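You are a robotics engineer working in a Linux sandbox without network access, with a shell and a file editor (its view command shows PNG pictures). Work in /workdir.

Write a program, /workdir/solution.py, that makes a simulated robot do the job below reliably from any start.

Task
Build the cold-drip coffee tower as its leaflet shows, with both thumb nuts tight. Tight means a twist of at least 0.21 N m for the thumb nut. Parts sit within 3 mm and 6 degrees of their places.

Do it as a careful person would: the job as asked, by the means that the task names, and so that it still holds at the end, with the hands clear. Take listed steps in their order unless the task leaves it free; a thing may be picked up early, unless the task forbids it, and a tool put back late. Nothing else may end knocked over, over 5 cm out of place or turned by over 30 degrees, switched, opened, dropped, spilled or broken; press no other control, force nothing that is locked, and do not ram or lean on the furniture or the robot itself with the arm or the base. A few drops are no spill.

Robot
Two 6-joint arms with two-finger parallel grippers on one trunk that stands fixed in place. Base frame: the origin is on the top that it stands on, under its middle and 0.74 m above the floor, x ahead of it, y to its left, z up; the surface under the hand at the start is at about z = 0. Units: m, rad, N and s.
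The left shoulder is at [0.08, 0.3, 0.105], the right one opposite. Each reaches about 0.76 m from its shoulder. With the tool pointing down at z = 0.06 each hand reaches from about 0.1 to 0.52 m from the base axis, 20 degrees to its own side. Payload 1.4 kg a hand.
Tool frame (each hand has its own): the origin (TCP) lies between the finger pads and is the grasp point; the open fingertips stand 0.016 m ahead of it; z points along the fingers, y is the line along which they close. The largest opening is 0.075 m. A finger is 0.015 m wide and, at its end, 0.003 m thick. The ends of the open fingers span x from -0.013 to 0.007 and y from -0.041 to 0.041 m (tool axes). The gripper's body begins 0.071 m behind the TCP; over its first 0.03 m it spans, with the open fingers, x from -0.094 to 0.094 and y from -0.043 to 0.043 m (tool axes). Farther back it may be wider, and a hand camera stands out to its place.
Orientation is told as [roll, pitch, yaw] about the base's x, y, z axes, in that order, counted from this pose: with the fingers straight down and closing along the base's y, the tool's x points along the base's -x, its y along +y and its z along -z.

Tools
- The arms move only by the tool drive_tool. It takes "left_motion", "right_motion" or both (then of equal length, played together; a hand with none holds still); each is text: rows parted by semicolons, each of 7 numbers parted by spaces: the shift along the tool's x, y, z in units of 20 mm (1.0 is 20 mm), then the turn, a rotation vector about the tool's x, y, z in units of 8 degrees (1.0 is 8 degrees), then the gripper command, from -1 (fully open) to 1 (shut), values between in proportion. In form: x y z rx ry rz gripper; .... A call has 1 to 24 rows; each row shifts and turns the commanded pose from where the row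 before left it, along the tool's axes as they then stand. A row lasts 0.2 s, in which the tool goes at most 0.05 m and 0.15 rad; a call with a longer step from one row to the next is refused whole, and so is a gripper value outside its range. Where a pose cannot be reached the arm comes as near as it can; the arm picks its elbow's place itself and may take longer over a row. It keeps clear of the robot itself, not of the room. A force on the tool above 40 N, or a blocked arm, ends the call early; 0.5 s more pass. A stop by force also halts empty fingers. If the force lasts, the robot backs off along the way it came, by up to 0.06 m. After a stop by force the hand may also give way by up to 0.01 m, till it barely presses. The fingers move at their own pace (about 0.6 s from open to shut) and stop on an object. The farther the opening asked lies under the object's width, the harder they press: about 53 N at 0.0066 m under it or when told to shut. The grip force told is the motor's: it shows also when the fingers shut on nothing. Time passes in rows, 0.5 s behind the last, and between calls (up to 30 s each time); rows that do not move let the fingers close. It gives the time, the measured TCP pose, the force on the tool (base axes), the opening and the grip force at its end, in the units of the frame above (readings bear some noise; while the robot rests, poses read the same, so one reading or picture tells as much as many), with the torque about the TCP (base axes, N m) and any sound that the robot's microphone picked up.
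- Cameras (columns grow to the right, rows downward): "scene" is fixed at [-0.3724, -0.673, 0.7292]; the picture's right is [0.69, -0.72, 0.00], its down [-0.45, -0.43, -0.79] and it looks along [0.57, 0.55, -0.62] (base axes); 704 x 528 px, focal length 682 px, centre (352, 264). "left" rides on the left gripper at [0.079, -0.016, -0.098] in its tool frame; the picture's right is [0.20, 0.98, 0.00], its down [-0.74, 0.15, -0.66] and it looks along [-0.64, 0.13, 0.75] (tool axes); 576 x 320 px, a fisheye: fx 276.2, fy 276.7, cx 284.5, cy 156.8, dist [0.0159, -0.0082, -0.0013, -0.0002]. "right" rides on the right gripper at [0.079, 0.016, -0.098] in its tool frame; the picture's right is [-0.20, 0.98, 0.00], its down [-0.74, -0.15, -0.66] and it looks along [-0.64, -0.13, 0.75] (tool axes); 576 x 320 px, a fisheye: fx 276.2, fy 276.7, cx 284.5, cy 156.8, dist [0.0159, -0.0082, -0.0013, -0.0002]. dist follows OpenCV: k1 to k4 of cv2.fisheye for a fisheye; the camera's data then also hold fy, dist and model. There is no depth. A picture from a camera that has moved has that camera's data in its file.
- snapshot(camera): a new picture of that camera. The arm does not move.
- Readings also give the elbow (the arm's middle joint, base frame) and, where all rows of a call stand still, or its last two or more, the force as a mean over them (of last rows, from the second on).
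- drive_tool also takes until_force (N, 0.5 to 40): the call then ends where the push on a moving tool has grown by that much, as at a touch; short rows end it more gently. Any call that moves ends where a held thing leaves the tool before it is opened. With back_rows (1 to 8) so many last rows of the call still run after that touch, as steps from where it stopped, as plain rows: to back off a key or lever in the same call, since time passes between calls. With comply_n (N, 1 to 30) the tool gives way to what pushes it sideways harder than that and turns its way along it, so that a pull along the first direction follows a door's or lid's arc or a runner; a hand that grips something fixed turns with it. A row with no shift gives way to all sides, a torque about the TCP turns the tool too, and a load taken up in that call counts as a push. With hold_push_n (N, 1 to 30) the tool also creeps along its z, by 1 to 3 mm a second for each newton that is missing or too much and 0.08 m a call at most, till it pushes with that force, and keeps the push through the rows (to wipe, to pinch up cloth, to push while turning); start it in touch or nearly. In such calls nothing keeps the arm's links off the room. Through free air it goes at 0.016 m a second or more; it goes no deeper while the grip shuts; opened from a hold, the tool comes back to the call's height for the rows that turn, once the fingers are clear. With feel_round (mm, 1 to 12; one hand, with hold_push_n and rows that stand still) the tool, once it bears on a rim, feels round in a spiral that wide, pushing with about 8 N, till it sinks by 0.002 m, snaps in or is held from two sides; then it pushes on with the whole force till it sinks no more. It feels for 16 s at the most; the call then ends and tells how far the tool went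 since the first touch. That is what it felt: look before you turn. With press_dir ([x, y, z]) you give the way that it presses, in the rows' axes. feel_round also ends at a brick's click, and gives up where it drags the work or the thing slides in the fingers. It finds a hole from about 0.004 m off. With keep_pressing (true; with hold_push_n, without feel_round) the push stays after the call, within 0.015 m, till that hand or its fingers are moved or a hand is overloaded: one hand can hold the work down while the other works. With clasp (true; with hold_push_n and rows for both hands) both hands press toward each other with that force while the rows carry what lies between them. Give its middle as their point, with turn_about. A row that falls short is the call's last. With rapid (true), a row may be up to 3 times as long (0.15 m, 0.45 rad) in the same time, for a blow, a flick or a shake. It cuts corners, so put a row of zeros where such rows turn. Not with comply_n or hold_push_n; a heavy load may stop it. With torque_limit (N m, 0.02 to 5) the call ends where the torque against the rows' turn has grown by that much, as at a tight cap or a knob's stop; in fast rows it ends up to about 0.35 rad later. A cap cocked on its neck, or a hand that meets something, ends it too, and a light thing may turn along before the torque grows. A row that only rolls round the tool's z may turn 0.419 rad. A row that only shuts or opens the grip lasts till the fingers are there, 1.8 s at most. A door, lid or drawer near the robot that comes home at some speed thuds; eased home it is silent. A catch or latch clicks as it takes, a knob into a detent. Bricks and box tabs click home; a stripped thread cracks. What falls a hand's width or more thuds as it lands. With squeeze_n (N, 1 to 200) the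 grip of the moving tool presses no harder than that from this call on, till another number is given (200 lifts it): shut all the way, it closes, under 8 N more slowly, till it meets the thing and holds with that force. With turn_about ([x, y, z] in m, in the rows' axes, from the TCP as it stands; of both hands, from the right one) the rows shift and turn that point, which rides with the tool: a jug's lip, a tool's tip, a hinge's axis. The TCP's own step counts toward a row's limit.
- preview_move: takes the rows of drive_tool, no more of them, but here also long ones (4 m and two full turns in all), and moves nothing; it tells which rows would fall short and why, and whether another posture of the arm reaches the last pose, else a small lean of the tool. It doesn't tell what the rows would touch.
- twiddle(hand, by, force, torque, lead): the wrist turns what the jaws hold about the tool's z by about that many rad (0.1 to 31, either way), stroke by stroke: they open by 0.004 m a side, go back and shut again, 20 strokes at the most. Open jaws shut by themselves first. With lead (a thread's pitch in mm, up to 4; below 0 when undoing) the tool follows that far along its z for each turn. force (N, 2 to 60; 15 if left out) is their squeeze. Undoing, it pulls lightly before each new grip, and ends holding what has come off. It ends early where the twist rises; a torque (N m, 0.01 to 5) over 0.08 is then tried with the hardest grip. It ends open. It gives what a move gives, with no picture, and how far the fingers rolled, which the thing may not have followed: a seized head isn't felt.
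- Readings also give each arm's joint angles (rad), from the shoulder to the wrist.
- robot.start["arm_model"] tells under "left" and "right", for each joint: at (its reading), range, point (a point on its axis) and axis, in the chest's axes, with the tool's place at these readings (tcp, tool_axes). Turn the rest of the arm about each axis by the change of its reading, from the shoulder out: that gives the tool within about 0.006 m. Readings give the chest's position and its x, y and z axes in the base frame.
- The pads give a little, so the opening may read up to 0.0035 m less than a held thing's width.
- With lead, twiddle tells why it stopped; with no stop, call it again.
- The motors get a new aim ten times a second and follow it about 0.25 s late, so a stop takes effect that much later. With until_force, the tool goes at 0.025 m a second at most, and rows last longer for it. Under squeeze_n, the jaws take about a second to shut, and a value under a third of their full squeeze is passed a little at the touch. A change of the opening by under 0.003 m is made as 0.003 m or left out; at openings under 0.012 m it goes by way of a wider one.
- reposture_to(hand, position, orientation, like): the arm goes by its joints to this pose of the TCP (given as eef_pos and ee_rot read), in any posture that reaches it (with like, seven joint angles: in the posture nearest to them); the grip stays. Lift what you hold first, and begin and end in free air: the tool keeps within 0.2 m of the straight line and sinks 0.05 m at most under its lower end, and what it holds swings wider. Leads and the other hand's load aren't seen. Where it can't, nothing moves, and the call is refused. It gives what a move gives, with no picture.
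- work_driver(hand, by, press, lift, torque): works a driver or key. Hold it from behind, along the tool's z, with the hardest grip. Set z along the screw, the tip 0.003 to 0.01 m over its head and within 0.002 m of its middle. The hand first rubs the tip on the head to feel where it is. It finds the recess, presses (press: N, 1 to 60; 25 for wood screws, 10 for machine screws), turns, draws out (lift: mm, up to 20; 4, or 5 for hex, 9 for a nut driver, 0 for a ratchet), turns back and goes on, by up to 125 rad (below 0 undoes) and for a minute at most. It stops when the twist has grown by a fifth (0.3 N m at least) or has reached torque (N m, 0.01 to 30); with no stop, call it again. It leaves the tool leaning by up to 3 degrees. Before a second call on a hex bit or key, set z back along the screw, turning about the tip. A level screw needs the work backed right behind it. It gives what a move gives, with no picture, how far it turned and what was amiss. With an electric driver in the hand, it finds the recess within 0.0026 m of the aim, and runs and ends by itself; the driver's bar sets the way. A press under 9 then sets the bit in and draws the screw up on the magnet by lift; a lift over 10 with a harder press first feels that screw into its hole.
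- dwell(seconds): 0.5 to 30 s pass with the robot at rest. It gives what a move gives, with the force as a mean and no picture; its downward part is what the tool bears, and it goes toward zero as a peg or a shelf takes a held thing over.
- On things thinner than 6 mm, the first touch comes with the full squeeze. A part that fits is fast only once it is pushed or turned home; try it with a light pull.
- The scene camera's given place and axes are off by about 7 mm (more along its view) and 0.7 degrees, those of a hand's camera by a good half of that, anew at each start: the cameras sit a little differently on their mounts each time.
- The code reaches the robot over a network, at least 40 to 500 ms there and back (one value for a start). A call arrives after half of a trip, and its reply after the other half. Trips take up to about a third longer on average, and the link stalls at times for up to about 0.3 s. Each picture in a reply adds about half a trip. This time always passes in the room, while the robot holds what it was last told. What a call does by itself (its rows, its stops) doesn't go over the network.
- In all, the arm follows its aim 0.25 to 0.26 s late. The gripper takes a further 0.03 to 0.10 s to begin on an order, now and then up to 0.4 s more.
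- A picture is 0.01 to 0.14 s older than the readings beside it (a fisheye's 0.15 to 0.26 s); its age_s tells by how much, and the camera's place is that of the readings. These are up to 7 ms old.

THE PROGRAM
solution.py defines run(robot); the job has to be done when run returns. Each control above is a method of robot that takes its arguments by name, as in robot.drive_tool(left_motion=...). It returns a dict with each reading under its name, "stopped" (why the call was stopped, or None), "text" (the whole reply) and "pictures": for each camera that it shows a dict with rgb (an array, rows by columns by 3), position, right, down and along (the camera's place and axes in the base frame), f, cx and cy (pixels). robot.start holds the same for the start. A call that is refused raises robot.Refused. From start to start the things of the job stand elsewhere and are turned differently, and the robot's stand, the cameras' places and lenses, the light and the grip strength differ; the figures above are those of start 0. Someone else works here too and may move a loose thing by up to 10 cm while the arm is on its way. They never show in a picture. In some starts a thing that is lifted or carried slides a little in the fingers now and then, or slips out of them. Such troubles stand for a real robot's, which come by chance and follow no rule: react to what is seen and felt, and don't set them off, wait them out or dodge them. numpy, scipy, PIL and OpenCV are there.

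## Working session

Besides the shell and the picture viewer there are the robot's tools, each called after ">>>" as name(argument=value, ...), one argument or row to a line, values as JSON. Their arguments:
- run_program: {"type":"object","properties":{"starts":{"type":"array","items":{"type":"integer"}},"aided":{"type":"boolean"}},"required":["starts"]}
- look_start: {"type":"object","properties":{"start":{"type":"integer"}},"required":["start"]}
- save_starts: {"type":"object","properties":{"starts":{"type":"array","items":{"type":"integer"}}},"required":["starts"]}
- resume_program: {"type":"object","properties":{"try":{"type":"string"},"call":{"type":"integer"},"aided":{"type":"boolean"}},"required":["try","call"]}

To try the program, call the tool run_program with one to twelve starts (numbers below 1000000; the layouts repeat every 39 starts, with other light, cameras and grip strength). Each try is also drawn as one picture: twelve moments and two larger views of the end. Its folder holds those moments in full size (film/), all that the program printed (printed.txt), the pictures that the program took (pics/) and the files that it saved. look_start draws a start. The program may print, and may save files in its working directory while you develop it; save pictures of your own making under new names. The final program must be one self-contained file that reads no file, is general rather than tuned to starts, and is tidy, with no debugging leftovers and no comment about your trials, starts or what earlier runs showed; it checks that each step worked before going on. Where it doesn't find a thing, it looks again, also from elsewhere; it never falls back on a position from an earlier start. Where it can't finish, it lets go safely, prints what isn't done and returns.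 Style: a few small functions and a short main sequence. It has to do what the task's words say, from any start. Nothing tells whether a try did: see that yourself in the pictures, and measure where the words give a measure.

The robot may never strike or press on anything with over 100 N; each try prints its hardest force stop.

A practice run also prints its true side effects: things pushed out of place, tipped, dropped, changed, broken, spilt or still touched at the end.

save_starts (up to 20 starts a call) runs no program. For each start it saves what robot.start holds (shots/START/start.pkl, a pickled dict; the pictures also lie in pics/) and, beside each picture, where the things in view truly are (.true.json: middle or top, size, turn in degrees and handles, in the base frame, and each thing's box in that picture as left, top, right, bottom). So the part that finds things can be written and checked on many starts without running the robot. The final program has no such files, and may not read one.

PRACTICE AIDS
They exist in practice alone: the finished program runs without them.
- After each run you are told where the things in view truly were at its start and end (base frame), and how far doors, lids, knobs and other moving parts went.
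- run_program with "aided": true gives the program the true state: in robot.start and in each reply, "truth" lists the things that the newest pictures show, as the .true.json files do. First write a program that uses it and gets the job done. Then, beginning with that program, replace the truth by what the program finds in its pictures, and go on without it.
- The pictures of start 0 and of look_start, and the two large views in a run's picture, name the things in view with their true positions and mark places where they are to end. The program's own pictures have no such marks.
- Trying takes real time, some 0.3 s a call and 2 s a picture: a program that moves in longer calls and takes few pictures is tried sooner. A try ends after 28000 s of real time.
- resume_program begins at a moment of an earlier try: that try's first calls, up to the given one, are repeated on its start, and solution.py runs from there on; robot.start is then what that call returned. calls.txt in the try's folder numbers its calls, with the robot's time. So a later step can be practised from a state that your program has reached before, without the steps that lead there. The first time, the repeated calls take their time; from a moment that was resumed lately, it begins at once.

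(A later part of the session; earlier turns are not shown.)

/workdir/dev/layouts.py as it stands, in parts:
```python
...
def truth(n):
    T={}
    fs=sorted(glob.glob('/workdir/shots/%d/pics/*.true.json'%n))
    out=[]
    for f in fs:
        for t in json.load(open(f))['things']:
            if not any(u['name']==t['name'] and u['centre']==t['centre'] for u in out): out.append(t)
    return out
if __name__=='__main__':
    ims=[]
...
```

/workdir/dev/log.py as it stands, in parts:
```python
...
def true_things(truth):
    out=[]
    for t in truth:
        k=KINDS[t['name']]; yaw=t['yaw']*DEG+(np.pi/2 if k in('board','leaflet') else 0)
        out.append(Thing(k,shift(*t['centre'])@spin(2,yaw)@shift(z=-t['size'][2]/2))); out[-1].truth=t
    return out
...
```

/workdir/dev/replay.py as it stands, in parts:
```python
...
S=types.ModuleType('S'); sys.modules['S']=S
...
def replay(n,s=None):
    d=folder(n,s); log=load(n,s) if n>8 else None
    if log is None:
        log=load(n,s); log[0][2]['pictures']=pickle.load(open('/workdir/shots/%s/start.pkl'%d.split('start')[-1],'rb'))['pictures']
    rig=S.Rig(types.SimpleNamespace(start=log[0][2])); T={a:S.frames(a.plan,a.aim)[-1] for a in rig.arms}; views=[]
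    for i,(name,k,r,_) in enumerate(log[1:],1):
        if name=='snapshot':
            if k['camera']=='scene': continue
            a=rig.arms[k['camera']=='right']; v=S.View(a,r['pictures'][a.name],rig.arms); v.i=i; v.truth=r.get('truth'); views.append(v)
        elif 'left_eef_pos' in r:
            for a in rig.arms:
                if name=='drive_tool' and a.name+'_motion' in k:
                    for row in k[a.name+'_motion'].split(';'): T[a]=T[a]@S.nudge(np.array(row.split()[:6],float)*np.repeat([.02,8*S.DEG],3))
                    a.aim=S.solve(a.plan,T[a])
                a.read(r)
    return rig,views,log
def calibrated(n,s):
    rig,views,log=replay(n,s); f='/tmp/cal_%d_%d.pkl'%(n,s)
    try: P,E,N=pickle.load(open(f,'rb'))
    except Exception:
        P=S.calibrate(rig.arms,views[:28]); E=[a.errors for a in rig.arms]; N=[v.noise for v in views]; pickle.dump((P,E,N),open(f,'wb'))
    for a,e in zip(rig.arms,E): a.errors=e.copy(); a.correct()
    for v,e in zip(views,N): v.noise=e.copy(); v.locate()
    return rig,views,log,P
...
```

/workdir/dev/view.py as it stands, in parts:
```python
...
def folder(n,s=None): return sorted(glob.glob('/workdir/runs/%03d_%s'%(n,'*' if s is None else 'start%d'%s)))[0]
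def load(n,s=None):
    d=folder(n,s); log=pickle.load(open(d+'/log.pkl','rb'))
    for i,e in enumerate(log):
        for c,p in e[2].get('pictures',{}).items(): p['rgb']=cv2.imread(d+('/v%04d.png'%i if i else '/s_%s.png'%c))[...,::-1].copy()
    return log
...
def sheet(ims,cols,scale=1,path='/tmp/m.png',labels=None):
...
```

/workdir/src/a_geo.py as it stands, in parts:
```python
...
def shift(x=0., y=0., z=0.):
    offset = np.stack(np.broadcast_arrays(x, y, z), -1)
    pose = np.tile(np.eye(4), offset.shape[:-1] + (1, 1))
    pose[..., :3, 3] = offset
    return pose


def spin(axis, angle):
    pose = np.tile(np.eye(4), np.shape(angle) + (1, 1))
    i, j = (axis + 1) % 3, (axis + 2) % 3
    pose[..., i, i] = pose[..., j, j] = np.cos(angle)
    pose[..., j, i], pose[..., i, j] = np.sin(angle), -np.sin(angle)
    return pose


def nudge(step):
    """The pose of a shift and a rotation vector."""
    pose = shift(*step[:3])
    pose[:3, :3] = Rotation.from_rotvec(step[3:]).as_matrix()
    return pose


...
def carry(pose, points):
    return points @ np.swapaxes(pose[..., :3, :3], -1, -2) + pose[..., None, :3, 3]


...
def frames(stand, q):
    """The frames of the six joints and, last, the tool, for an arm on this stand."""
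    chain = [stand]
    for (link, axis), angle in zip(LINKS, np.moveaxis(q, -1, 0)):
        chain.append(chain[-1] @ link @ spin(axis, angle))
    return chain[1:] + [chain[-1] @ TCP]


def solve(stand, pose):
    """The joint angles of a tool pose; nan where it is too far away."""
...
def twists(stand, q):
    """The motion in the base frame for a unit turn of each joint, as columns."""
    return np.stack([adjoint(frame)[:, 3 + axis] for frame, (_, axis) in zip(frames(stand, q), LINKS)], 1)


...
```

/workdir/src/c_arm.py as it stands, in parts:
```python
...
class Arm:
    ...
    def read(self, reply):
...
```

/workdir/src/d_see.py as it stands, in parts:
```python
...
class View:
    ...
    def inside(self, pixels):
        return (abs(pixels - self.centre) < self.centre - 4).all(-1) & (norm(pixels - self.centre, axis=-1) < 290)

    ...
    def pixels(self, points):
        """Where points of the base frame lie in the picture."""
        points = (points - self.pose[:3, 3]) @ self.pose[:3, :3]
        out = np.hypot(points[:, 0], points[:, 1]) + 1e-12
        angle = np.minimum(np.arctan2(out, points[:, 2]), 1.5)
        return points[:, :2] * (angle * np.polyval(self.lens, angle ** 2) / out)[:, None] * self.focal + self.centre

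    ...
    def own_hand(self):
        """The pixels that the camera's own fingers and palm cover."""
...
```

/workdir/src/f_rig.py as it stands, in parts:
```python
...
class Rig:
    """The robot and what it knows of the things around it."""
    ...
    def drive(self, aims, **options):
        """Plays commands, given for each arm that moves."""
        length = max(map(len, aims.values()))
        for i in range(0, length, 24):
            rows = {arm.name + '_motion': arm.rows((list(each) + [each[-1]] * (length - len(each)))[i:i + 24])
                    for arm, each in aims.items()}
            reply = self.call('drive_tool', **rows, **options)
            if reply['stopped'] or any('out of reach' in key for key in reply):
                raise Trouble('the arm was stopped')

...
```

View /tmp/a.png

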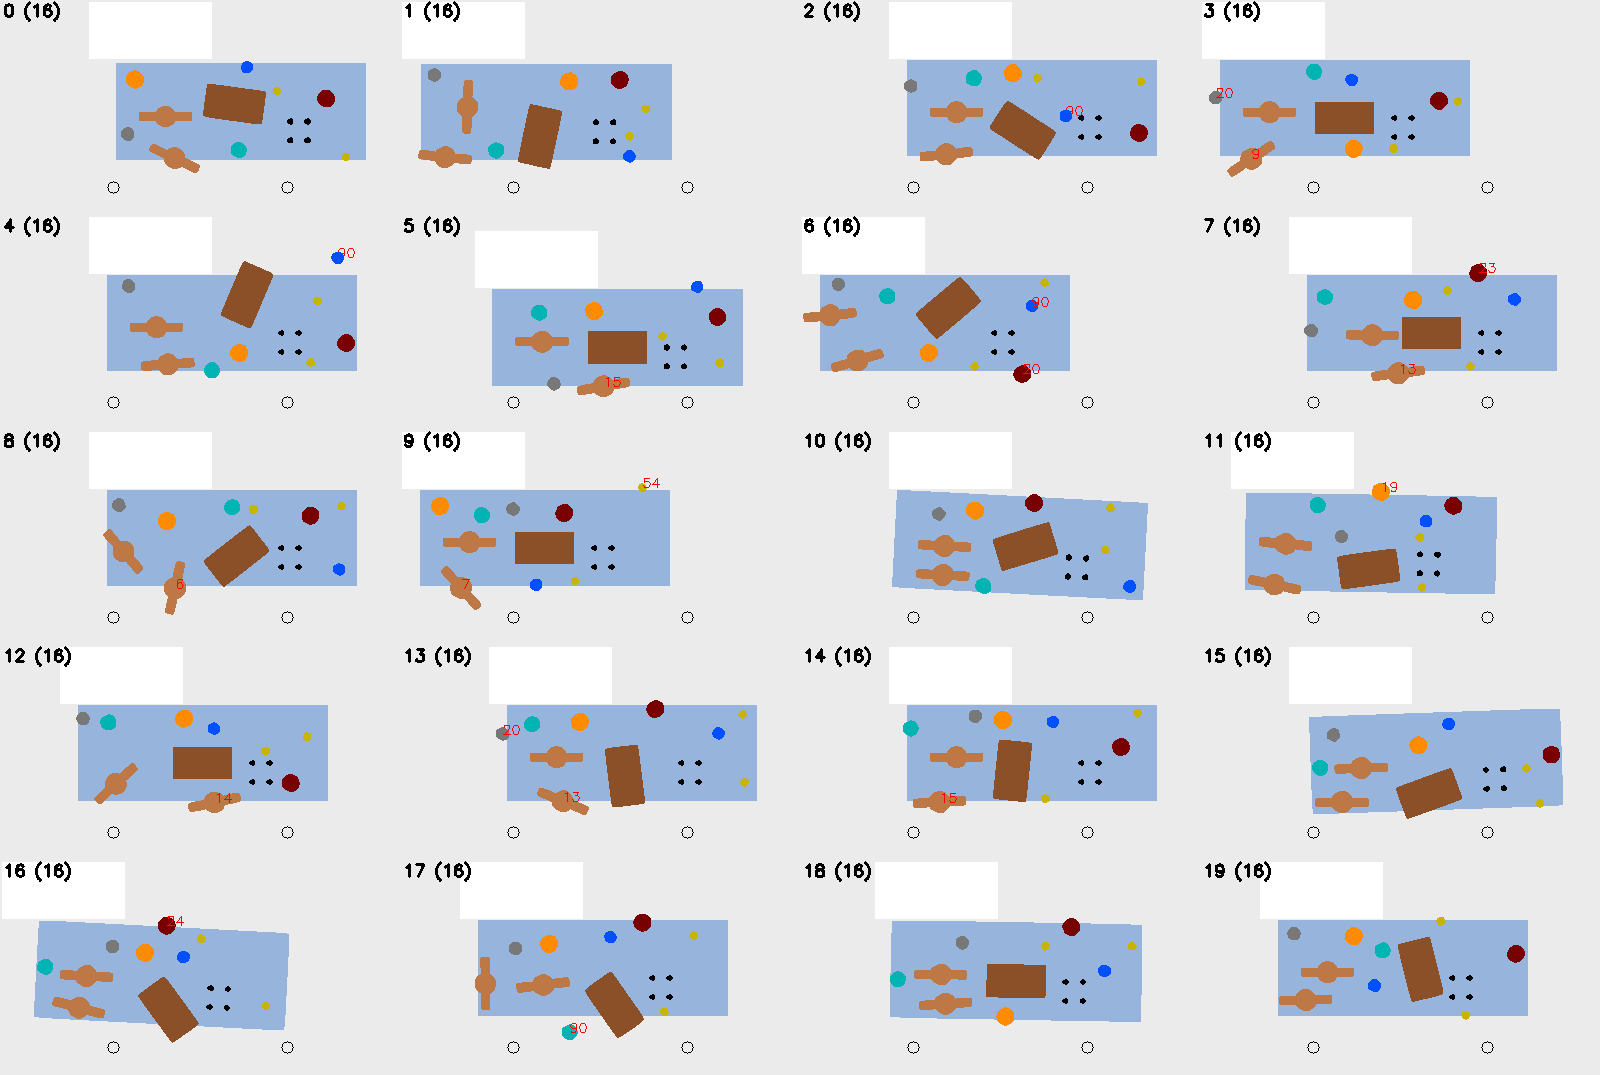

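View /tmp/b.png

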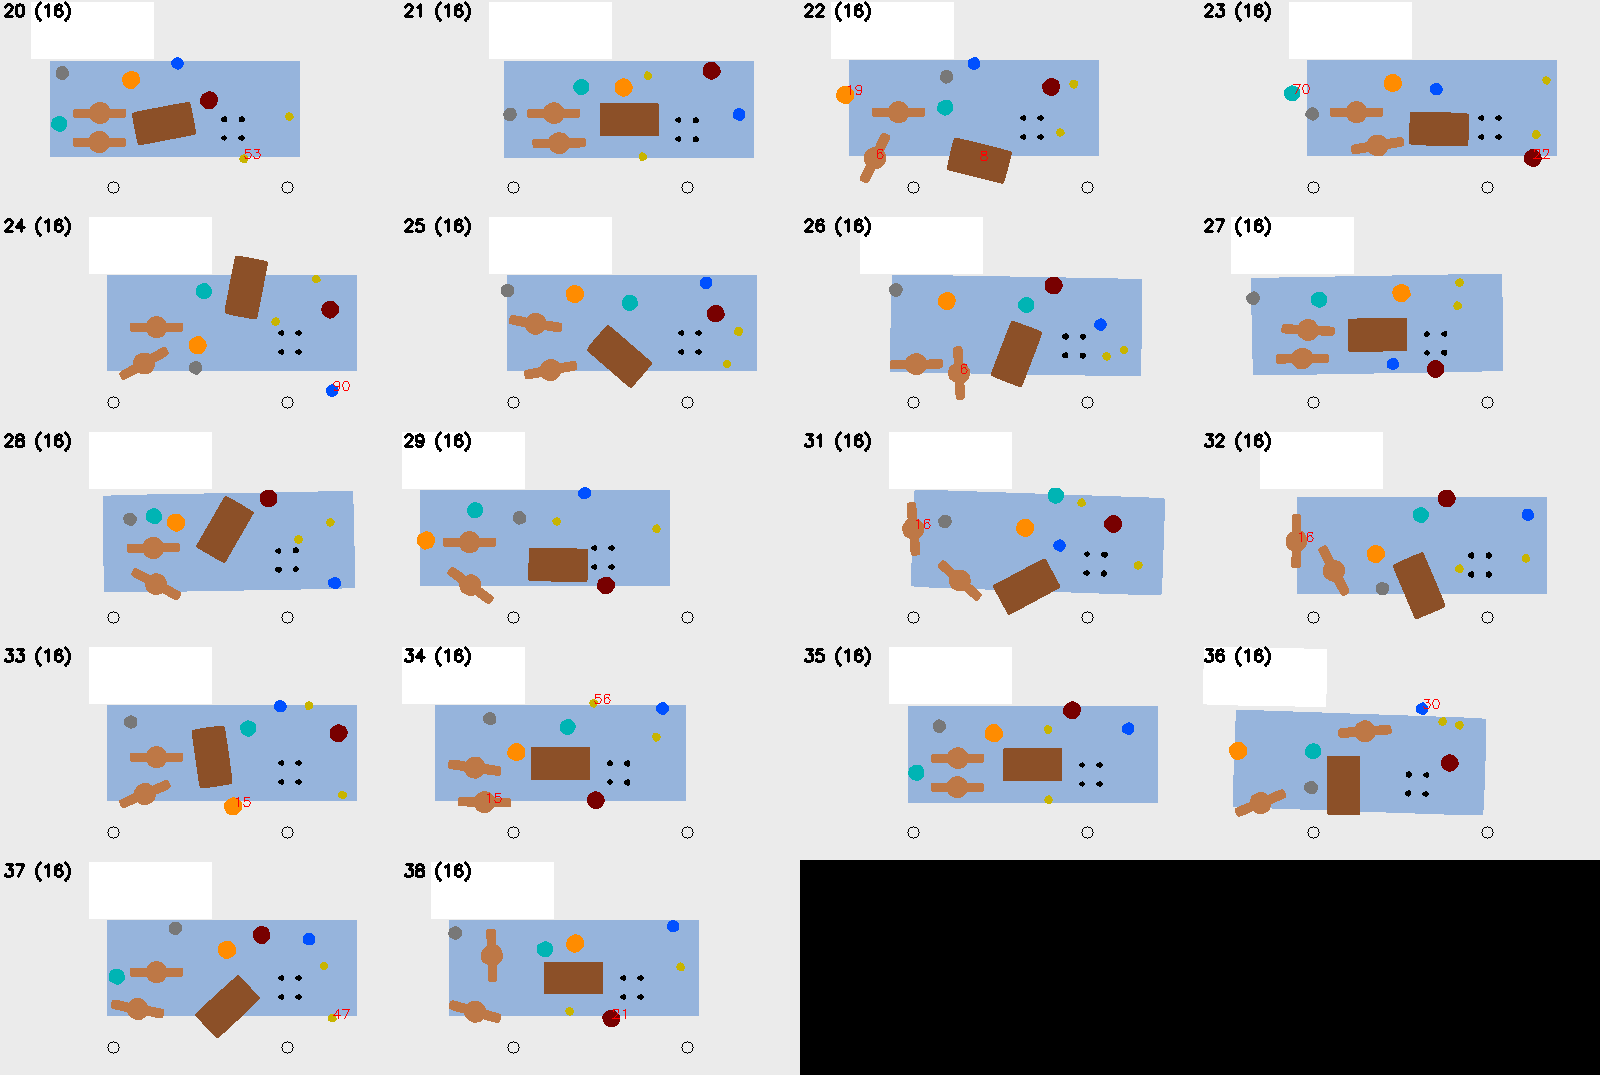

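```bash
cd /workdir; cat dev/e2.py dev/e3.py; ls runs/00[3-6]*; cat runs/005_start0/out.txt | head -60 | cut -c1-180
```

```text
def main(b):
    D=np.radians; rng=np.random.default_rng(0)
    for h,s in SIDE.items():
        b.joint(h,[.36,.36*s,.25],tool(0,D(30)))
    # fingers at several openings
    for h in SIDE:
        for w in [.075,.05,.028,.012,0,.075]:
            b.grip(h,w); b.call('dwell',seconds=.5); b.snap(h)
    # look at each other
    b.joint('left',[.33,.16,.33],tool(D(-60),D(75)))
    b.joint('right',[.36,-.3,.33],tool(0,D(50)))
    for p,hd,t in [([.42,-.05,.33],0,55),([.36,-.05,.33],60,50),([.36,-.03,.33],75,85)]:
        b.joint('right',p,tool(D(hd),D(t))); b.snap('left'); b.snap('right'); b.snap('scene')
    b.joint('right',[.36,-.36,.33],tool(0,D(50)))
    b.joint('left',[.33,.3,.25],tool(0,D(30)))
    for h,s in SIDE.items():
        n=0
        while n<36:
            p=np.array([rng.uniform(.18,.42),rng.uniform(.1,.36),rng.uniform(.125,.27)]) if s>0 else np.array([rng.uniform(.18,.46),rng.uniform(-.52,-.32),rng.uniform(.135,.27)])
            az=np.arctan2(p[1]-.3*s,p[0]-.06); R=tool(az+rng.uniform(-1,1),rng.uniform(-.1,.6))@rx(rng.uniform(-.2,.2))
            if margin(h,p,R)<.04: continue
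            b.joint(h,p,R); b.snap(h); n+=1
        b.joint(h,[.33,.36*s,.25],tool(0,D(30)))
def carve_poses():
    D=np.radians; rng=np.random.default_rng(0)
    po,Ro=np.array([.33,.2,.35]),tool(D(-58),D(82)); cam=po+Ro@[.0785,-.0163,-.098]
    out=[]
    while len(out)<400:
        q=rng.uniform([-.5,-.8,.3,-.5,-1.4,-2],[1,.9,2,1.5,1.4,2]); p,R=fk('right',q); c=p+R@[0,0,-.06]
        d=Ro.T@(c-cam); L=np.linalg.norm(d); d=d/L
        if .29<L<.35 and d@np.array([-.38,.08,.92])>.988 and (p+np.array([[0,0,0],[.1,0,-.1],[-.09,0,-.07],[0,.08,-.07],[0,-.08,-.07]])@R.T)[:,2].min()>.29 and p[0]<.58 and np.linalg.norm(p-po)>.15: out.append((q,R.T@(cam-c)/L))
    sel=[0]
    while len(sel)<22: sel.append(int(np.argmax([min(np.linalg.norm(o[1]-out[k][1]) for k in sel) for o in out])))
    Q=[out[k][0] for k in sel]; path=[Q.pop(0)]
    while Q: path.append(Q.pop(int(np.argmin([np.abs(q-path[-1]).sum() for q in Q]))))
    return ik('left',po,Ro),path
def main(b):
    survey(b)
    ql,path=carve_poses()
    b.both({'left':ql,'right':SURVEY[0]}); b.snap('left'); b.grip('right',.075)
    for q in path:
        b.both({'right':q}); b.snap('left')
    b.both({'right':SURVEY[0]}); b.snap('left')
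runs/003_start0:
calls.txt
film.png
printed.txt
solution.py

runs/004_start0:
calls.txt
film.png
printed.txt
solution.py

runs/005_start0:
calls.txt
film.png
log.pkl
out.txt
printed.txt
solution.py

runs/006_start0:
calls.txt
film.png
out.txt
printed.txt
solution.py
arrive t=2.5 err mm [-1.1  4.   0.5] dq mrad [  8.  10. -16.  20. -16. -15.] F [1.9, 0.3, 3.6] [-0.02, 0.1, 0.09]
zero t=3.4 err mm [-1.3  3.4  0.3] dq mrad [  4.  10. -16.  20. -16. -13.] F [1.6, 1.3, 3.5] [0.01, 0.11, 0.1]
zero t=4.3 err mm [-1.3  3.4  0.3] dq mrad [  4.  10. -16.  20. -16. -13.] F [2.6, 1.0, 3.4] [-0.02, 0.13, 0.08]
zero t=5.3 err mm [-1.3  3.3  0.2] dq mrad [  4.  10. -15.  20. -16. -13.] F [1.3, 0.3, 2.6] [0.0, 0.12, 0.06]
dwell t=9.0 err mm [-1.4  3.2 -0.1] dq mrad [  4.  10. -15.  20. -14. -13.] F [0.6, 0.1, 3.7] [0.03, 0.03, 0.1]
20mm t=10.6 err mm [-0.8  0.6 -2.2] dq mrad [ -4. -11.  21. -13. -12. -13.] F [-1.9, -1.7, -5.3] [0.03, -0.06, 0.07]
20mm t=12.1 err mm [-1.2  0.5  2.1] dq mrad [ 10.   8. -18.  20.  18.  18.] F [2.4, 1.3, 3.9] [0.0, 0.06, -0.11]
20mm t=13.7 err mm [ 0.1  0.9 -2.1] dq mrad [ -1. -10.  21. -15. -11. -11.] F [-3.1, -1.0, -6.1] [0.02, -0.08, 0.08]
20mm t=15.2 err mm [-1.9  1.4  1.5] dq mrad [ 13.   5. -15.  18.  19.  21.] F [2.2, 1.4, 3.6] [-0.01, 0.04, -0.11]
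20mm t=16.7 err mm [ 0.5  0.6 -2.3] dq mrad [ -2. -10.  21. -17. -12. -13.] F [-2.7, -1.6, -6.0] [0.02, -0.03, 0.11]
20mm t=18.3 err mm [0.2 1.1 0.5] dq mrad [ 13.  10. -11.  11.  21.  21.] F [1.7, 0.3, 4.2] [0.0, 0.11, -0.04]
20mm t=19.8 err mm [-0.1  0.2 -3.2] dq mrad [ -4. -13.  28. -20. -12. -15.] F [-1.8, -1.4, -4.5] [0.03, -0.03, 0.07]
20mm t=21.4 err mm [-2.   0.8  0.5] dq mrad [10.  5. -9. 15. 18. 18.] F [1.7, 0.7, 4.2] [-0.01, 0.07, -0.09]
ax0 +1 moved [ 0.2 -0.2  0. ] t=22.5 err mm [-2.8  0.6  0.5] dq mrad [ 8.  1. -7. 16. 16. 15.] F [1.6, 1.6, 1.7] [0.02, 0.03, -0.05]
ax0 +1 moved [ 0.   0.  -0.1] t=23.7 err mm [-3.8  0.6  0.4] dq mrad [ 7. -2. -5. 17. 16. 15.] F [1.4, 0.9, 1.5] [0.01, 0.07, -0.08]
ax0 +1 moved [ 0.1 -0.1  0. ] t=24.8 err mm [-4.7  0.5  0.4] dq mrad [ 7. -5. -2. 19. 15. 15.] F [0.0, 1.2, 0.6] [0.0, 0.1, -0.06]
ax0 +1 moved [ 0.4 -0.3  0. ] t=26.0 err mm [-5.3  0.2  0.4] dq mrad [ 4. -9. -0. 18. 15. 12.] F [-1.2, 3.0, -0.7] [0.04, 0.09, -0.09]
ax0 +1 moved [0.1 0.  0. ] t=27.1 err mm [-6.2  0.2  0.4] dq mrad [  5. -12.   2.  19.  15.  14.] F [-1.4, 0.3, -1.0] [0.01, 0.08, -0.06]
ax0 +1 moved [ 1.4 -0.1 -1.2] t=28.2 err mm [-5.8  0.1 -0.8] dq mrad [ 5. -8.  4. 18. 14. 11.] F [-1.3, 0.8, -1.1] [0.0, 0.08, -0.04]
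ax0 -1 moved [ 0.1 -0.1  0.1] t=29.4 err mm [-4.7  0.  -0.7] dq mrad [ 3. -5.  2. 16. 15. 12.] F [-0.3, 0.4, -0.1] [-0.01, 0.07, -0.03]
ax0 -1 moved [-0.1 -0.1  0. ] t=30.5 err mm [-3.8 -0.1 -0.7] dq mrad [ 4. -4. -0. 15. 15. 12.] F [0.6, 0.5, 1.0] [0.05, 0.06, -0.06]
ax0 -1 moved [0.  0.2 0. ] t=31.7 err mm [-2.8  0.1 -0.7] dq mrad [ 7. -0. -2. 14. 15. 13.] F [0.3, 0.2, 1.0] [0.02, 0.02, -0.08]
ax0 -1 moved [ 0.  -0.2  0. ] t=33.0 err mm [-1.8 -0.1 -0.7] dq mrad [ 5.  3. -4. 12. 16. 13.] F [0.8, 1.7, 1.6] [0.01, 0.04, -0.06]
ax0 -1 moved [-0.1  0.1  0. ] t=34.1 err mm [-0.9  0.  -0.7] dq mrad [ 6.  6. -6. 11. 16. 13.] F [1.5, -0.1, 1.9] [-0.01, 0.03, -0.06]
ax0 -1 moved [0. 0. 0.] t=35.2 err mm [ 0.1  0.  -0.7] dq mrad [ 6. 10. -8. 10. 16. 14.] F [1.6, 0.2, 3.3] [-0.01, 0.03, -0.05]
ax1 +1 moved [ 0.   0.4 -0.1] t=36.4 err mm [ 0.1 -0.6 -0.8] dq mrad [ 4. 10. -8.  9. 13. 10.] F [1.3, -0.1, 2.3] [0.02, 0.04, -0.04]
ax1 +1 moved [0.1 0.6 0. ] t=37.5 err mm [ 0.2 -1.  -0.8] dq mrad [ 2. 10. -8.  9. 10.  6.] F [1.5, -0.5, 2.0] [-0.02, 0.02, 0.01]
ax1 +1 moved [ 0.   0.2 -0.1] t=38.7 err mm [ 0.2 -1.8 -0.9] dq mrad [-3. 10. -8.  8.  7.  4.] F [2.2, -2.0, 2.8] [0.02, 0.02, 0.0]
ax1 +1 moved [0. 0. 0.] t=39.8 err mm [ 0.2 -2.8 -0.9] dq mrad [-8. 10. -8.  7.  4.  1.] F [1.0, -0.8, 2.3] [0.01, 0.07, 0.0]
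ax1 +1 moved [0.4 1.7 0. ] t=40.9 err mm [ 0.6 -2.1 -0.9] dq mrad [-6. 11. -6.  6.  1. -3.] F [1.4, -1.2, 2.6] [0.0, 0.06, 0.03]
ax1 +1 moved [0.  1.4 0.2] t=42.1 err mm [ 0.6 -1.7 -0.7] dq mrad [-7.  9. -6.  6. -0. -7.] F [2.2, -0.9, 2.6] [0.0, 0.03, 0.07]
ax1 -1 moved [ 0.  -0.1 -0.1] t=43.2 err mm [ 0.6 -0.8 -0.8] dq mrad [-2.  9. -6.  6.  1. -3.] F [1.5, -1.3, 1.6] [0.01, 0.03, 0.03]
ax1 -1 moved [-0.1 -0.3  0. ] t=44.4 err mm [ 0.5 -0.1 -0.8] dq mrad [ 1.  8. -6.  7.  4.  1.] F [1.1, -0.6, 1.5] [-0.02, 0.04, -0.03]
ax1 -1 moved [-0.1 -0.8  0.4] t=45.5 err mm [ 0.4  0.1 -0.4] dq mrad [ 4.  8. -6.  8.  7.  4.] F [1.0, -0.1, 1.8] [0.04, 0.05, -0.03]
ax1 -1 moved [-0.1 -0.2  0. ] t=46.6 err mm [ 0.3  0.9 -0.4] dq mrad [ 8.  8. -6.  9. 10.  6.] F [1.7, 0.4, 2.5] [0.02, 0.05, -0.01]
ax1 -1 moved [-0.3 -1.7 -0.5] t=47.8 err mm [-0.   0.2 -0.9] dq mrad [ 7.  8. -6.  9. 13. 10.] F [1.4, 1.9, 2.4] [-0.01, 0.03, -0.05]
ax1 -1 moved [-0.2 -1.  -0.2] t=49.0 err mm [-0.2  0.2 -1.1] dq mrad [ 6.  8. -6. 10. 14. 14.] F [1.9, 1.0, 1.9] [0.02, 0.04, -0.05]
ax2 +1 moved [ 0.   0.  -0.1] t=50.1 err mm [-0.2  0.2 -2.2] dq mrad [ 6.  5.  0.  4. 14. 14.] F [0.9, 2.0, 2.5] [-0.03, 0.01, -0.09]
ax2 +1 moved [-0.1  0.   0.1] t=51.3 err mm [-0.3  0.2 -3.1] dq mrad [ 6.  3.  6.  2. 14. 14.] F [-0.1, 1.5, 0.7] [0.02, -0.02, -0.08]
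ax2 +1 moved [ 0.  -0.1  0. ] t=52.4 err mm [-0.3  0.1 -4.1] dq mrad [ 6.  1. 12. -2. 14. 14.] F [-0.5, 1.7, -1.7] [0.02, 0.01, -0.04]
ax2 +1 moved [0.  0.1 0.2] t=53.6 err mm [-0.3  0.2 -4.9] dq mrad [ 6. -1. 19. -6. 14. 14.] F [-0.6, 1.0, -2.8] [-0.01, -0.05, -0.05]
ax2 +1 moved [ 0.1 -0.1  0.1] t=54.7 err mm [-0.2  0.1 -5.8] dq mrad [  6.  -3.  23. -10.  14.  14.] F [-2.0, 1.4, -4.9] [0.02, -0.05, -0.08]
ax2 +1 moved [ 0.6 -0.1  2.9] t=56.0 err mm [ 0.4  0.  -3.9] dq mrad [  6.  -5.  22. -14.  14.  14.] F [-2.0, 1.6, -4.0] [-0.01, -0.03, -0.07]
ax2 -1 moved [0.  0.  0.2] t=57.1 err mm [ 0.4  0.  -2.7] dq mrad [  6.  -3.  16. -10.  14.  14.] F [-0.5, 0.7, -2.2] [-0.03, -0.05, -0.09]
ax2 -1 moved [0. 0. 0.] t=58.3 err mm [ 0.4  0.  -1.7] dq mrad [ 6. -1. 10. -6. 14. 14.] F [-0.4, 0.6, -1.6] [-0.01, -0.03, -0.07]
ax2 -1 moved [0.  0.  0.1] t=59.4 err mm [ 0.4  0.  -0.6] dq mrad [ 6.  1.  3. -2. 14. 14.] F [0.0, 0.5, 0.2] [0.01, 0.0, -0.07]
ax2 -1 moved [0. 0. 0.] t=60.6 err mm [0.4 0.  0.4] dq mrad [ 6.  3. -3.  2. 14. 14.] F [-0.7, 0.1, -0.2] [-0.03, -0.03, -0.06]
ax2 -1 moved [ 0.  -0.2 -0.1] t=61.7 err mm [ 0.4 -0.2  1.3] dq mrad [ 6.  5. -9.  6. 14. 14.] F [1.5, 0.9, 1.8] [-0.01, 0.04, -0.1]
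ax2 -1 moved [0. 0. 0.] t=62.9 err mm [ 0.4 -0.2  2.3] dq mrad [  6.   8. -15.  10.  14.  14.] F [2.1, 0.8, 2.5] [-0.01, 0.03, -0.07]
A t=66.2 err mm [ 7.3 -2.   6.2] dq mrad [-10.  -9. -15. -13.  13.  11.] F [0.1, 0.1, 1.7] [-0.03, -0.07, -0.06]
B t=69.6 err mm [ -4.1   3.1 -10.8] dq mrad [  3.   8.  19.  20. -17. -17.] F [-0.8, 0.7, -3.7] [0.05, 0.09, 0.12]
A t=72.9 err mm [ 6.2 -0.9  7.4] dq mrad [ -6. -17. -12. -13.  13.  18.] F [1.3, -0.8, 2.9] [-0.01, -0.06, -0.06]
B t=76.3 err mm [ -1.4   4.1 -11.8] dq mrad [ 10.  17.  19.  15. -12. -10.] F [0.3, 0.2, -3.0] [0.1, 0.04, 0.09]
A t=79.6 err mm [ 6.7 -1.7  6.8] dq mrad [ -8. -12. -15. -11.  13.  11.] F [0.8, -1.0, 2.6] [-0.03, -0.06, -0.06]
B t=83.0 err mm [ -2.5   3.9 -11.6] dq mrad [  6.  10.  22.  13. -14. -15.] F [-0.5, 0.4, -3.3] [0.03, 0.04, 0.07]
A t=86.3 err mm [ 6.5 -2.   7.4] dq mrad [ -8. -17. -12. -14.  17.  15.] F [1.3, 0.3, 1.1] [0.0, -0.04, -0.09]
B t=89.7 err mm [ -2.8   1.4 -11. ] dq mrad [ -6.  13.  17.  17. -21. -24.] F [0.0, 1.1, -3.5] [0.02, 0.05, 0.09]
```

```bash
cd /workdir; cat > /tmp/blk.py <<'E'
import sys; sys.path.insert(0,'/workdir/dev')
from replay import *
ims=[]
for n,s in((8,2),(8,9),(8,17),(8,22),(9,35),(9,0)):
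    rig,V,log,P=calibrated(n,s); T=S.true_things(log[0][2]['truth']); b=[t for t in T if t.kind=='board'][0]; b.local[2,3]=0
    print(s,b.truth,b.local[:2].round(3).tolist(),[ (t.truth['centre'],t.truth['size'],t.truth['yaw'],t.truth['tilt']) for t in T if t.kind=='leaflet'])
    pose=b.local@S.spin(2,0 if b.local[0,0]>0 else np.pi)
    x,y=np.meshgrid(np.arange(200,-200,-1.5),np.arange(450,-450,-1.5),indexing='ij'); st=[]
    pts=S.carry(pose,np.stack([x,y,32+0*x],-1).reshape(-1,3)*1e-3)
    for v in V[:28]:
        uv=v.pixels(pts); ok=v.inside(uv); uv=uv.reshape(*x.shape,2).astype('f'); ok=ok.reshape(x.shape)&(cv2.remap(v.own_hand(),uv[...,0],uv[...,1],0)==0)
        st.append(np.where(ok[...,None],cv2.remap(v.rgb,uv[...,0],uv[...,1],1).astype('f'),np.nan))
    ims.append(np.nan_to_num(np.nanmedian(st,0)).astype('u1'))
sheet(ims,2)
E
python3 /tmp/blk.py 2>/dev/null
```

```text
2 {'name': 'blue work board', 'centre': [0.335, -0.11, 0.016], 'size': [0.86, 0.33, 0.032], 'yaw': -90.0, 'tilt': 0, 'foot_top_z': [0.0, 0.032]} [[1.0, 0.0, 0.0, 0.335], [0.0, 1.0, 0.0, -0.11]] [([0.603, 0.17, 0.133], [0.42, 0.193, 0.265], -90.0, 0)]
9 {'name': 'blue work board', 'centre': [0.335, 0.19, 0.016], 'size': [0.86, 0.33, 0.032], 'yaw': -90.0, 'tilt': 0, 'foot_top_z': [0.0, 0.032]} [[1.0, 0.0, 0.0, 0.335], [0.0, 1.0, 0.0, 0.19]] [([0.603, 0.47, 0.133], [0.42, 0.193, 0.265], -90.0, 0)]
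17 {'name': 'blue work board', 'centre': [0.335, -0.01, 0.016], 'size': [0.86, 0.33, 0.032], 'yaw': -90.0, 'tilt': 0, 'foot_top_z': [0.0, 0.032]} [[1.0, 0.0, 0.0, 0.335], [0.0, 1.0, 0.0, -0.01]] [([0.603, 0.27, 0.133], [0.42, 0.193, 0.265], -90.0, 0)]
22 {'name': 'blue work board', 'centre': [0.335, 0.09, 0.016], 'size': [0.86, 0.33, 0.032], 'yaw': -90.0, 'tilt': 0, 'foot_top_z': [0.0, 0.032]} [[1.0, 0.0, 0.0, 0.335], [0.0, 1.0, 0.0, 0.09]] [([0.603, 0.37, 0.133], [0.42, 0.193, 0.265], -90.0, 0)]
35 {'name': 'blue work board', 'centre': [0.329, -0.114, 0.016], 'size': [0.86, 0.33, 0.032], 'yaw': -90.0, 'tilt': 0, 'foot_top_z': [0.0, 0.032]} [[1.0, 0.0, 0.0, 0.329], [0.0, 1.0, 0.0, -0.114]] [([0.603, 0.17, 0.133], [0.42, 0.193, 0.265], -90.0, 0)]
0 {'name': 'blue work board', 'centre': [0.322, -0.141, 0.016], 'size': [0.86, 0.33, 0.032], 'yaw': -90.0, 'tilt': 0, 'foot_top_z': [0.0, 0.032]} [[1.0, 0.0, 0.0, 0.322], [0.0, 1.0, 0.0, -0.141]] [([0.603, 0.17, 0.133], [0.42, 0.193, 0.265], -90.0, 0)]
```

View /tmp/m.png

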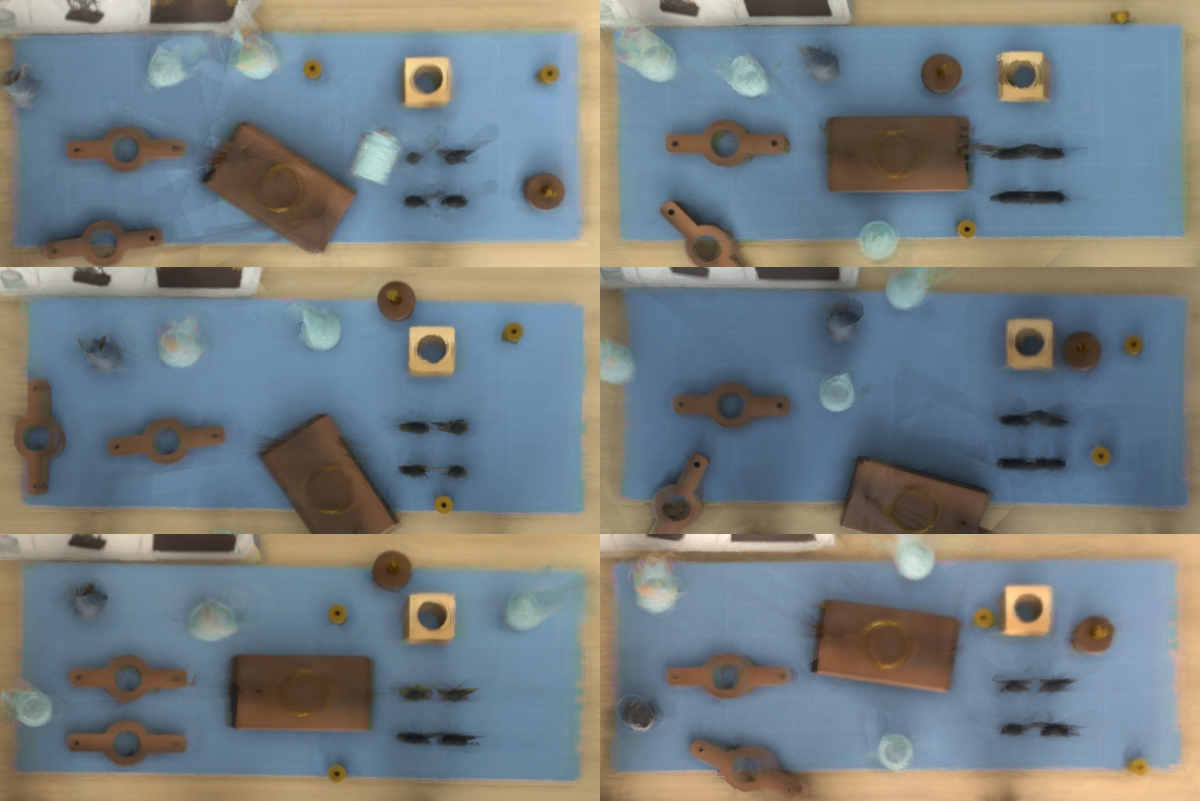

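```bash
cd /workdir; cat > dev/leadfit.py <<'E'
import sys; sys.path.insert(0,'/workdir/dev')
from replay import *
import pickle
def moves(n,s):
    log=pickle.load(open(folder(n,s)+'/log.pkl','rb')); 
    st=log[0][2]; st['pictures']=pickle.load(open('/workdir/shots/%d/start.pkl'%s,'rb'))['pictures']
    rig=S.Rig(types.SimpleNamespace(start=st)); T={a:S.frames(a.plan,a.aim)[-1] for a in rig.arms}; out={a:[] for a in rig.arms}
    for i,(name,k,r,_) in enumerate(log[1:],1):
        if name!='drive_tool': continue
        if r['stopped'] or any('out of reach' in x for x in r): break
        for a in rig.arms:
            if a.name+'_motion' in k:
                Q=[a.aim]
                for row in k[a.name+'_motion'].split(';'): T[a]=T[a]@S.nudge(np.array(row.split()[:6],float)*np.repeat([.02,8*S.DEG],3)); Q.append(S.solve(a.plan,T[a]))
                a.aim=Q[-1]; old=a.reading; a.read(r)
                if abs(Q[-1]-Q[-2]).max()<1e-4: out[a].append(np.r_[a.reading,a.aim-a.reading,a.reading-old,Q[-1]-Q[max(-6,-len(Q))]])
    return [(a,np.array(v)) for a,v in out.items()]
def grav(q):
    ch=S.frames(S.shift(),q); tw=S.twists(S.shift(),q); tau=np.zeros(6)
    for m,j,p in((1.0,1,(0,0,.13)),(.9,2,(-.06,0,.13)),(.45,3,(-.04,0,.06)),(.4,4,(0,0,.03)),(.7,5,(.005,0,.08))):
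        c=S.carry(ch[j],np.array([p]))[0]; t=9.81*m*(tw[2]+np.cross(tw[3:].T,c)[:,2]); t[j+1:]=0; tau+=t
    return tau
if __name__=='__main__':
  for n,s in((9,35),(9,0)):
    for a,D in moves(n,s):
        G=np.array([grav(q) for q in D[:,:6]]); print(s,a.name,len(D))
        for j in range(6):
            ok=(abs(D[:,18+j])>.012)&(D[:,18+j]*D[:,12+j]>0)&(abs(D[:,12+j])>.012); sg=np.sign(D[ok,18+j]); y=D[ok,6+j]*1e3; g=G[ok,j]
            A0=np.c_[sg,sg*0+1]; A=np.c_[sg,sg*0+1,sg*abs(g),g]; c0=np.linalg.lstsq(A0,y,rcond=None)[0]; c=np.linalg.lstsq(A,y,rcond=1e-4)[0]
            print('  q%d n=%d tau %.2f..%.2f'%(j+1,ok.sum(),g.min(),g.max()),c0.round(1),'sd %.1f'%(y-A0@c0).std(),'|',c.round(1),'sd %.1f'%(y-A@c).std())
E
python3 dev/leadfit.py
```

```text
35 left 73
  q1 n=56 tau 0.00..0.00 [ 6.4 -0.5] sd 3.5 | [ 6.4 -0.5  0.   0. ] sd 3.5
  q2 n=55 tau -9.11..1.64 [14.1 -3.7] sd 7.3 | [3.1 0.3 2.3 1.1] sd 3.8
  q3 n=55 tau -6.39..-4.06 [17.4 -2. ] sd 5.6 | [5.2 8.6 2.4 2.1] sd 5.3
  q4 n=57 tau -1.73..0.59 [14.3  1.3] sd 4.9 | [11.3  2.2  4.5  1.5] sd 4.3
  q5 n=62 tau -0.48..0.47 [14.6  0.6] sd 4.0 | [11.4  0.3 15.9  6.1] sd 3.0
  q6 n=55 tau -0.03..0.02 [13.2 -1.1] sd 3.4 | [ 13.   -1.   44.2 -51.3] sd 3.4
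35 right 89
  q1 n=72 tau 0.00..0.00 [10.1  0.5] sd 4.3 | [10.1  0.5  0.   0. ] sd 4.3
  q2 n=65 tau -10.35..0.82 [13.9 -1. ] sd 8.8 | [ 1.8 -0.4  2.4  0.3] sd 4.3
  q3 n=73 tau -6.32..-1.80 [17.7 -5.9] sd 6.9 | [11.8  2.5  1.1  1.6] sd 6.7
  q4 n=71 tau -1.48..1.58 [14.   1.3] sd 5.4 | [10.8  2.9  4.5  2.7] sd 4.5
  q5 n=73 tau -0.56..0.48 [16.5 -0.2] sd 5.2 | [14.3  0.5 10.1  9.3] sd 4.4
  q6 n=68 tau -0.02..0.03 [15.8 -0.1] sd 6.1 | [15.5 -0.3 50.9 96.6] sd 6.0
0 left 25
  q1 n=17 tau 0.00..0.00 [ 3.3 -0.6] sd 5.7 | [ 3.3 -0.6  0.   0. ] sd 5.7
  q2 n=17 tau -6.00..0.78 [7.6 1.2] sd 4.6 | [ 1.  -1.9  2.7 -0.4] sd 3.1
  q3 n=15 tau -6.15..-4.15 [18.6 -0.3] sd 3.9 | [11.   6.1  1.5  1.3] sd 3.7
  q4 n=13 tau -1.46..-0.41 [16.4 -4.2] sd 4.0 | [-9.2 15.6 21.5 15.3] sd 2.7
  q5 n=15 tau -0.48..0.47 [15.2  1.8] sd 6.3 | [10.8  0.6 15.7  9. ] sd 5.1
  q6 n=12 tau -0.02..0.02 [12.5 -1. ] sd 6.2 | [  13.4   -1.4 -222.7  189. ] sd 5.9
0 right 104
  q1 n=90 tau 0.00..0.00 [6.5 2.1] sd 3.9 | [6.5 2.1 0.  0. ] sd 3.9
  q2 n=84 tau -11.58..1.03 [15.8 -3.7] sd 6.8 | [ 6.  -3.4  2.   0.3] sd 4.4
  q3 n=91 tau -6.66..-1.33 [15.   3.5] sd 7.8 | [-2.  -1.5  3.3 -1. ] sd 7.4
  q4 n=90 tau -1.73..0.71 [13.4 -5.5] sd 5.1 | [11.7 -4.7  2.3  1.4] sd 4.9
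  q5 n=91 tau -0.55..0.48 [13.2 -0.9] sd 5.1 | [10.5 -0.1 10.9  8.2] sd 4.2
  q6 n=92 tau -0.02..0.03 [15.3 -0.3] sd 4.1 | [ 15.3  -0.4  -4.9 -76.7] sd 4.0
```

```bash
cd /workdir; grep -n "#" runs/009_start0/out.txt | head -5 | cut -c1-400; cat > /tmp/b.py <<'E'
import sys; sys.path.insert(0,'/workdir/dev')
from replay import *
import pickle
log=pickle.load(open(folder(9,0)+'/log.pkl','rb'))
for i,(name,k,r,_) in enumerate(log):
    if any('out of reach' in x for x in r):
        print(i,r['text'][:900]); print(k); print(log[i-1][2]['text'][:100]); break
print(log[0][2]['arm_model']['left'])
E
python3 /tmp/b.py | cut -c1-1500
```

```text
36:[176 t=380 r=708]    # drive_tool ["left hand out of reach, approached as far as the arm can: row 7 (row 7: the arm would meet the robot's body; short by 0.004 m and 0.017 rad)"]
42:[192 t=416 r=774]    # drive_tool ['left hand out of reach, approached as far as the arm can: row 1 (row 1: joint 4 at its end (1 is at the shoulder); short by 0.017 m and 0.052 rad)']
44:[193 t=417 r=776]    # drive_tool ['left hand out of reach, approached as far as the arm can: row 1 (row 1: joint 4 at its end (1 is at the shoulder); short by 0.029 m and 0.14 rad)']
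46:[194 t=418 r=779]    # drive_tool ['left hand out of reach, approached as far as the arm can: row 2 (row 2: joint 4 at its end (1 is at the shoulder); short by 0.018 m and 0.122 rad)']
176 clock: 380.2
left_eef_pos: [0.1221, 0.0638, 0.0723]
left_ee_rot: [0.177, -0.852, -1.281]
left_force: [1.7, -0.4, 1.8]
left_wrist_torque: [0.1, 0.0, -0.08]
left_gripper_width: 0.0047
left_grasp_force: 0.1
left_joint angles: [1.525, -0.686, 0.0, 2.676, 0.344, 1.929, 0.169]
left_elbow: [0.053, 0.447, 0.3092]
left hand out of reach, approached as far as the arm can: row 7 (row 7: the arm would meet the robot's body; short by 0.004 m and 0.017 rad)
right_eef_pos: [0.2422, -0.3926, 0.3052]
right_ee_rot: [0.239, -0.698, -0.559]
right_force: [-1.4, -1.2, 1.8]
right_wrist_torque: [0.03, 0.05, 0.08]
right_gripper_width: 0.0047
right_grasp_force: 0.1
right_joint angles: [-0.717, -0.449, 0.0, 1.506, 1.422, 1.232, -0.127]
right_elbow: [-0.0111, -0.2381, 0.3431]
left joints allow a turn about the tool's z of: [2.443, -1.92]
chest position: [-0.0, -0.0001, 0.1051]
chest axes: [[1.0, 0.0, 0.0], [0.0, 1.
{'left_motion': '0.589961 0.156502 0.741016 -0.130061 0.103991 -0.121805 0.893333; 0.747840 0.248803 0.635512 -0.377504 0.247552 -0.282065 0.893333; 1.038680 0.326838 0.795154 -0.612956 0.241981 -0.387398 0.893333; 1.047891 0.302520 0.749133 -0.644467 0.181148 -0.370758 0.893333; 1.058990 0.299799 0.682072 -0.669550 0.111900 -0.354780 0.893333; 1.065790 0.323126 0.597393 -0.686130 0.035116 -0.340008 0.893333; 1.060545 0.374532 0.500112 -0.692092 -0.047589 -0.326948 0.893333; 0.585237 0.244614 0.239813 -0.387288 -0.064574 -0.179288 0.893333; 0.255874 0.118372 0.097007 -0.170888 -0.037544 -0.078762 0.893333; 0.063445 0.030610 0.023374 -0.042560 -0.010236 -0.019606 0.893333; 0.000000 0.000000 -0.000000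 -0.000000 0.000000 -0.000000 0.893333'}
clock: 378.1
left_eef_pos: [0.086, 0.0487, 0.2172]
left_ee_rot: [0.044, -0.974, -1.738]
left_force: 
{'at': [0.00925, 0.4379, 0.0, 1.34111, 1.37549, 1.55509, 0.0185], 'range': [[-2.58309, 3.01942], [-1.53589, 2.05949], [0.0, 0.0], [0.03491, 3.05433], [-1.53589, 1.53589], [0.03491, 3.10669], [-2.05949, 2.05949]], 'point': [[0.06, 0.3, -0.0409], [0.08, 0.2998, 0.0], [0.08, 0.2998, 0.0], [0.1919, 0.2988, 0.2391], [0.444, 0.2964, 0.2472], [0.4826, 0.2961, 0.1727], [0.4426, 0.2959, 0.1379]], 'axis': [[0.0, 0.0, -1.0], [0.0092, 1.0, 0.0], [0.0, 0.0, 0.0], [0.0092, 1.0, 0.0], [0.0092, 1.0, 0.0], [0.9999, -0.0092, -0.0129], [0.013, 0.0156, 0.9998]], 'slides': [False, False, False, False, False, False, False], 'tcp': [0.3969, 0.2935, 0.0075], 'tool_axes': [[-0.9999, -0.0093, 0.0132], [-0.0095, 0.9998, -0.0155], [-0.013, -0.0156, -0.9998]]}
```

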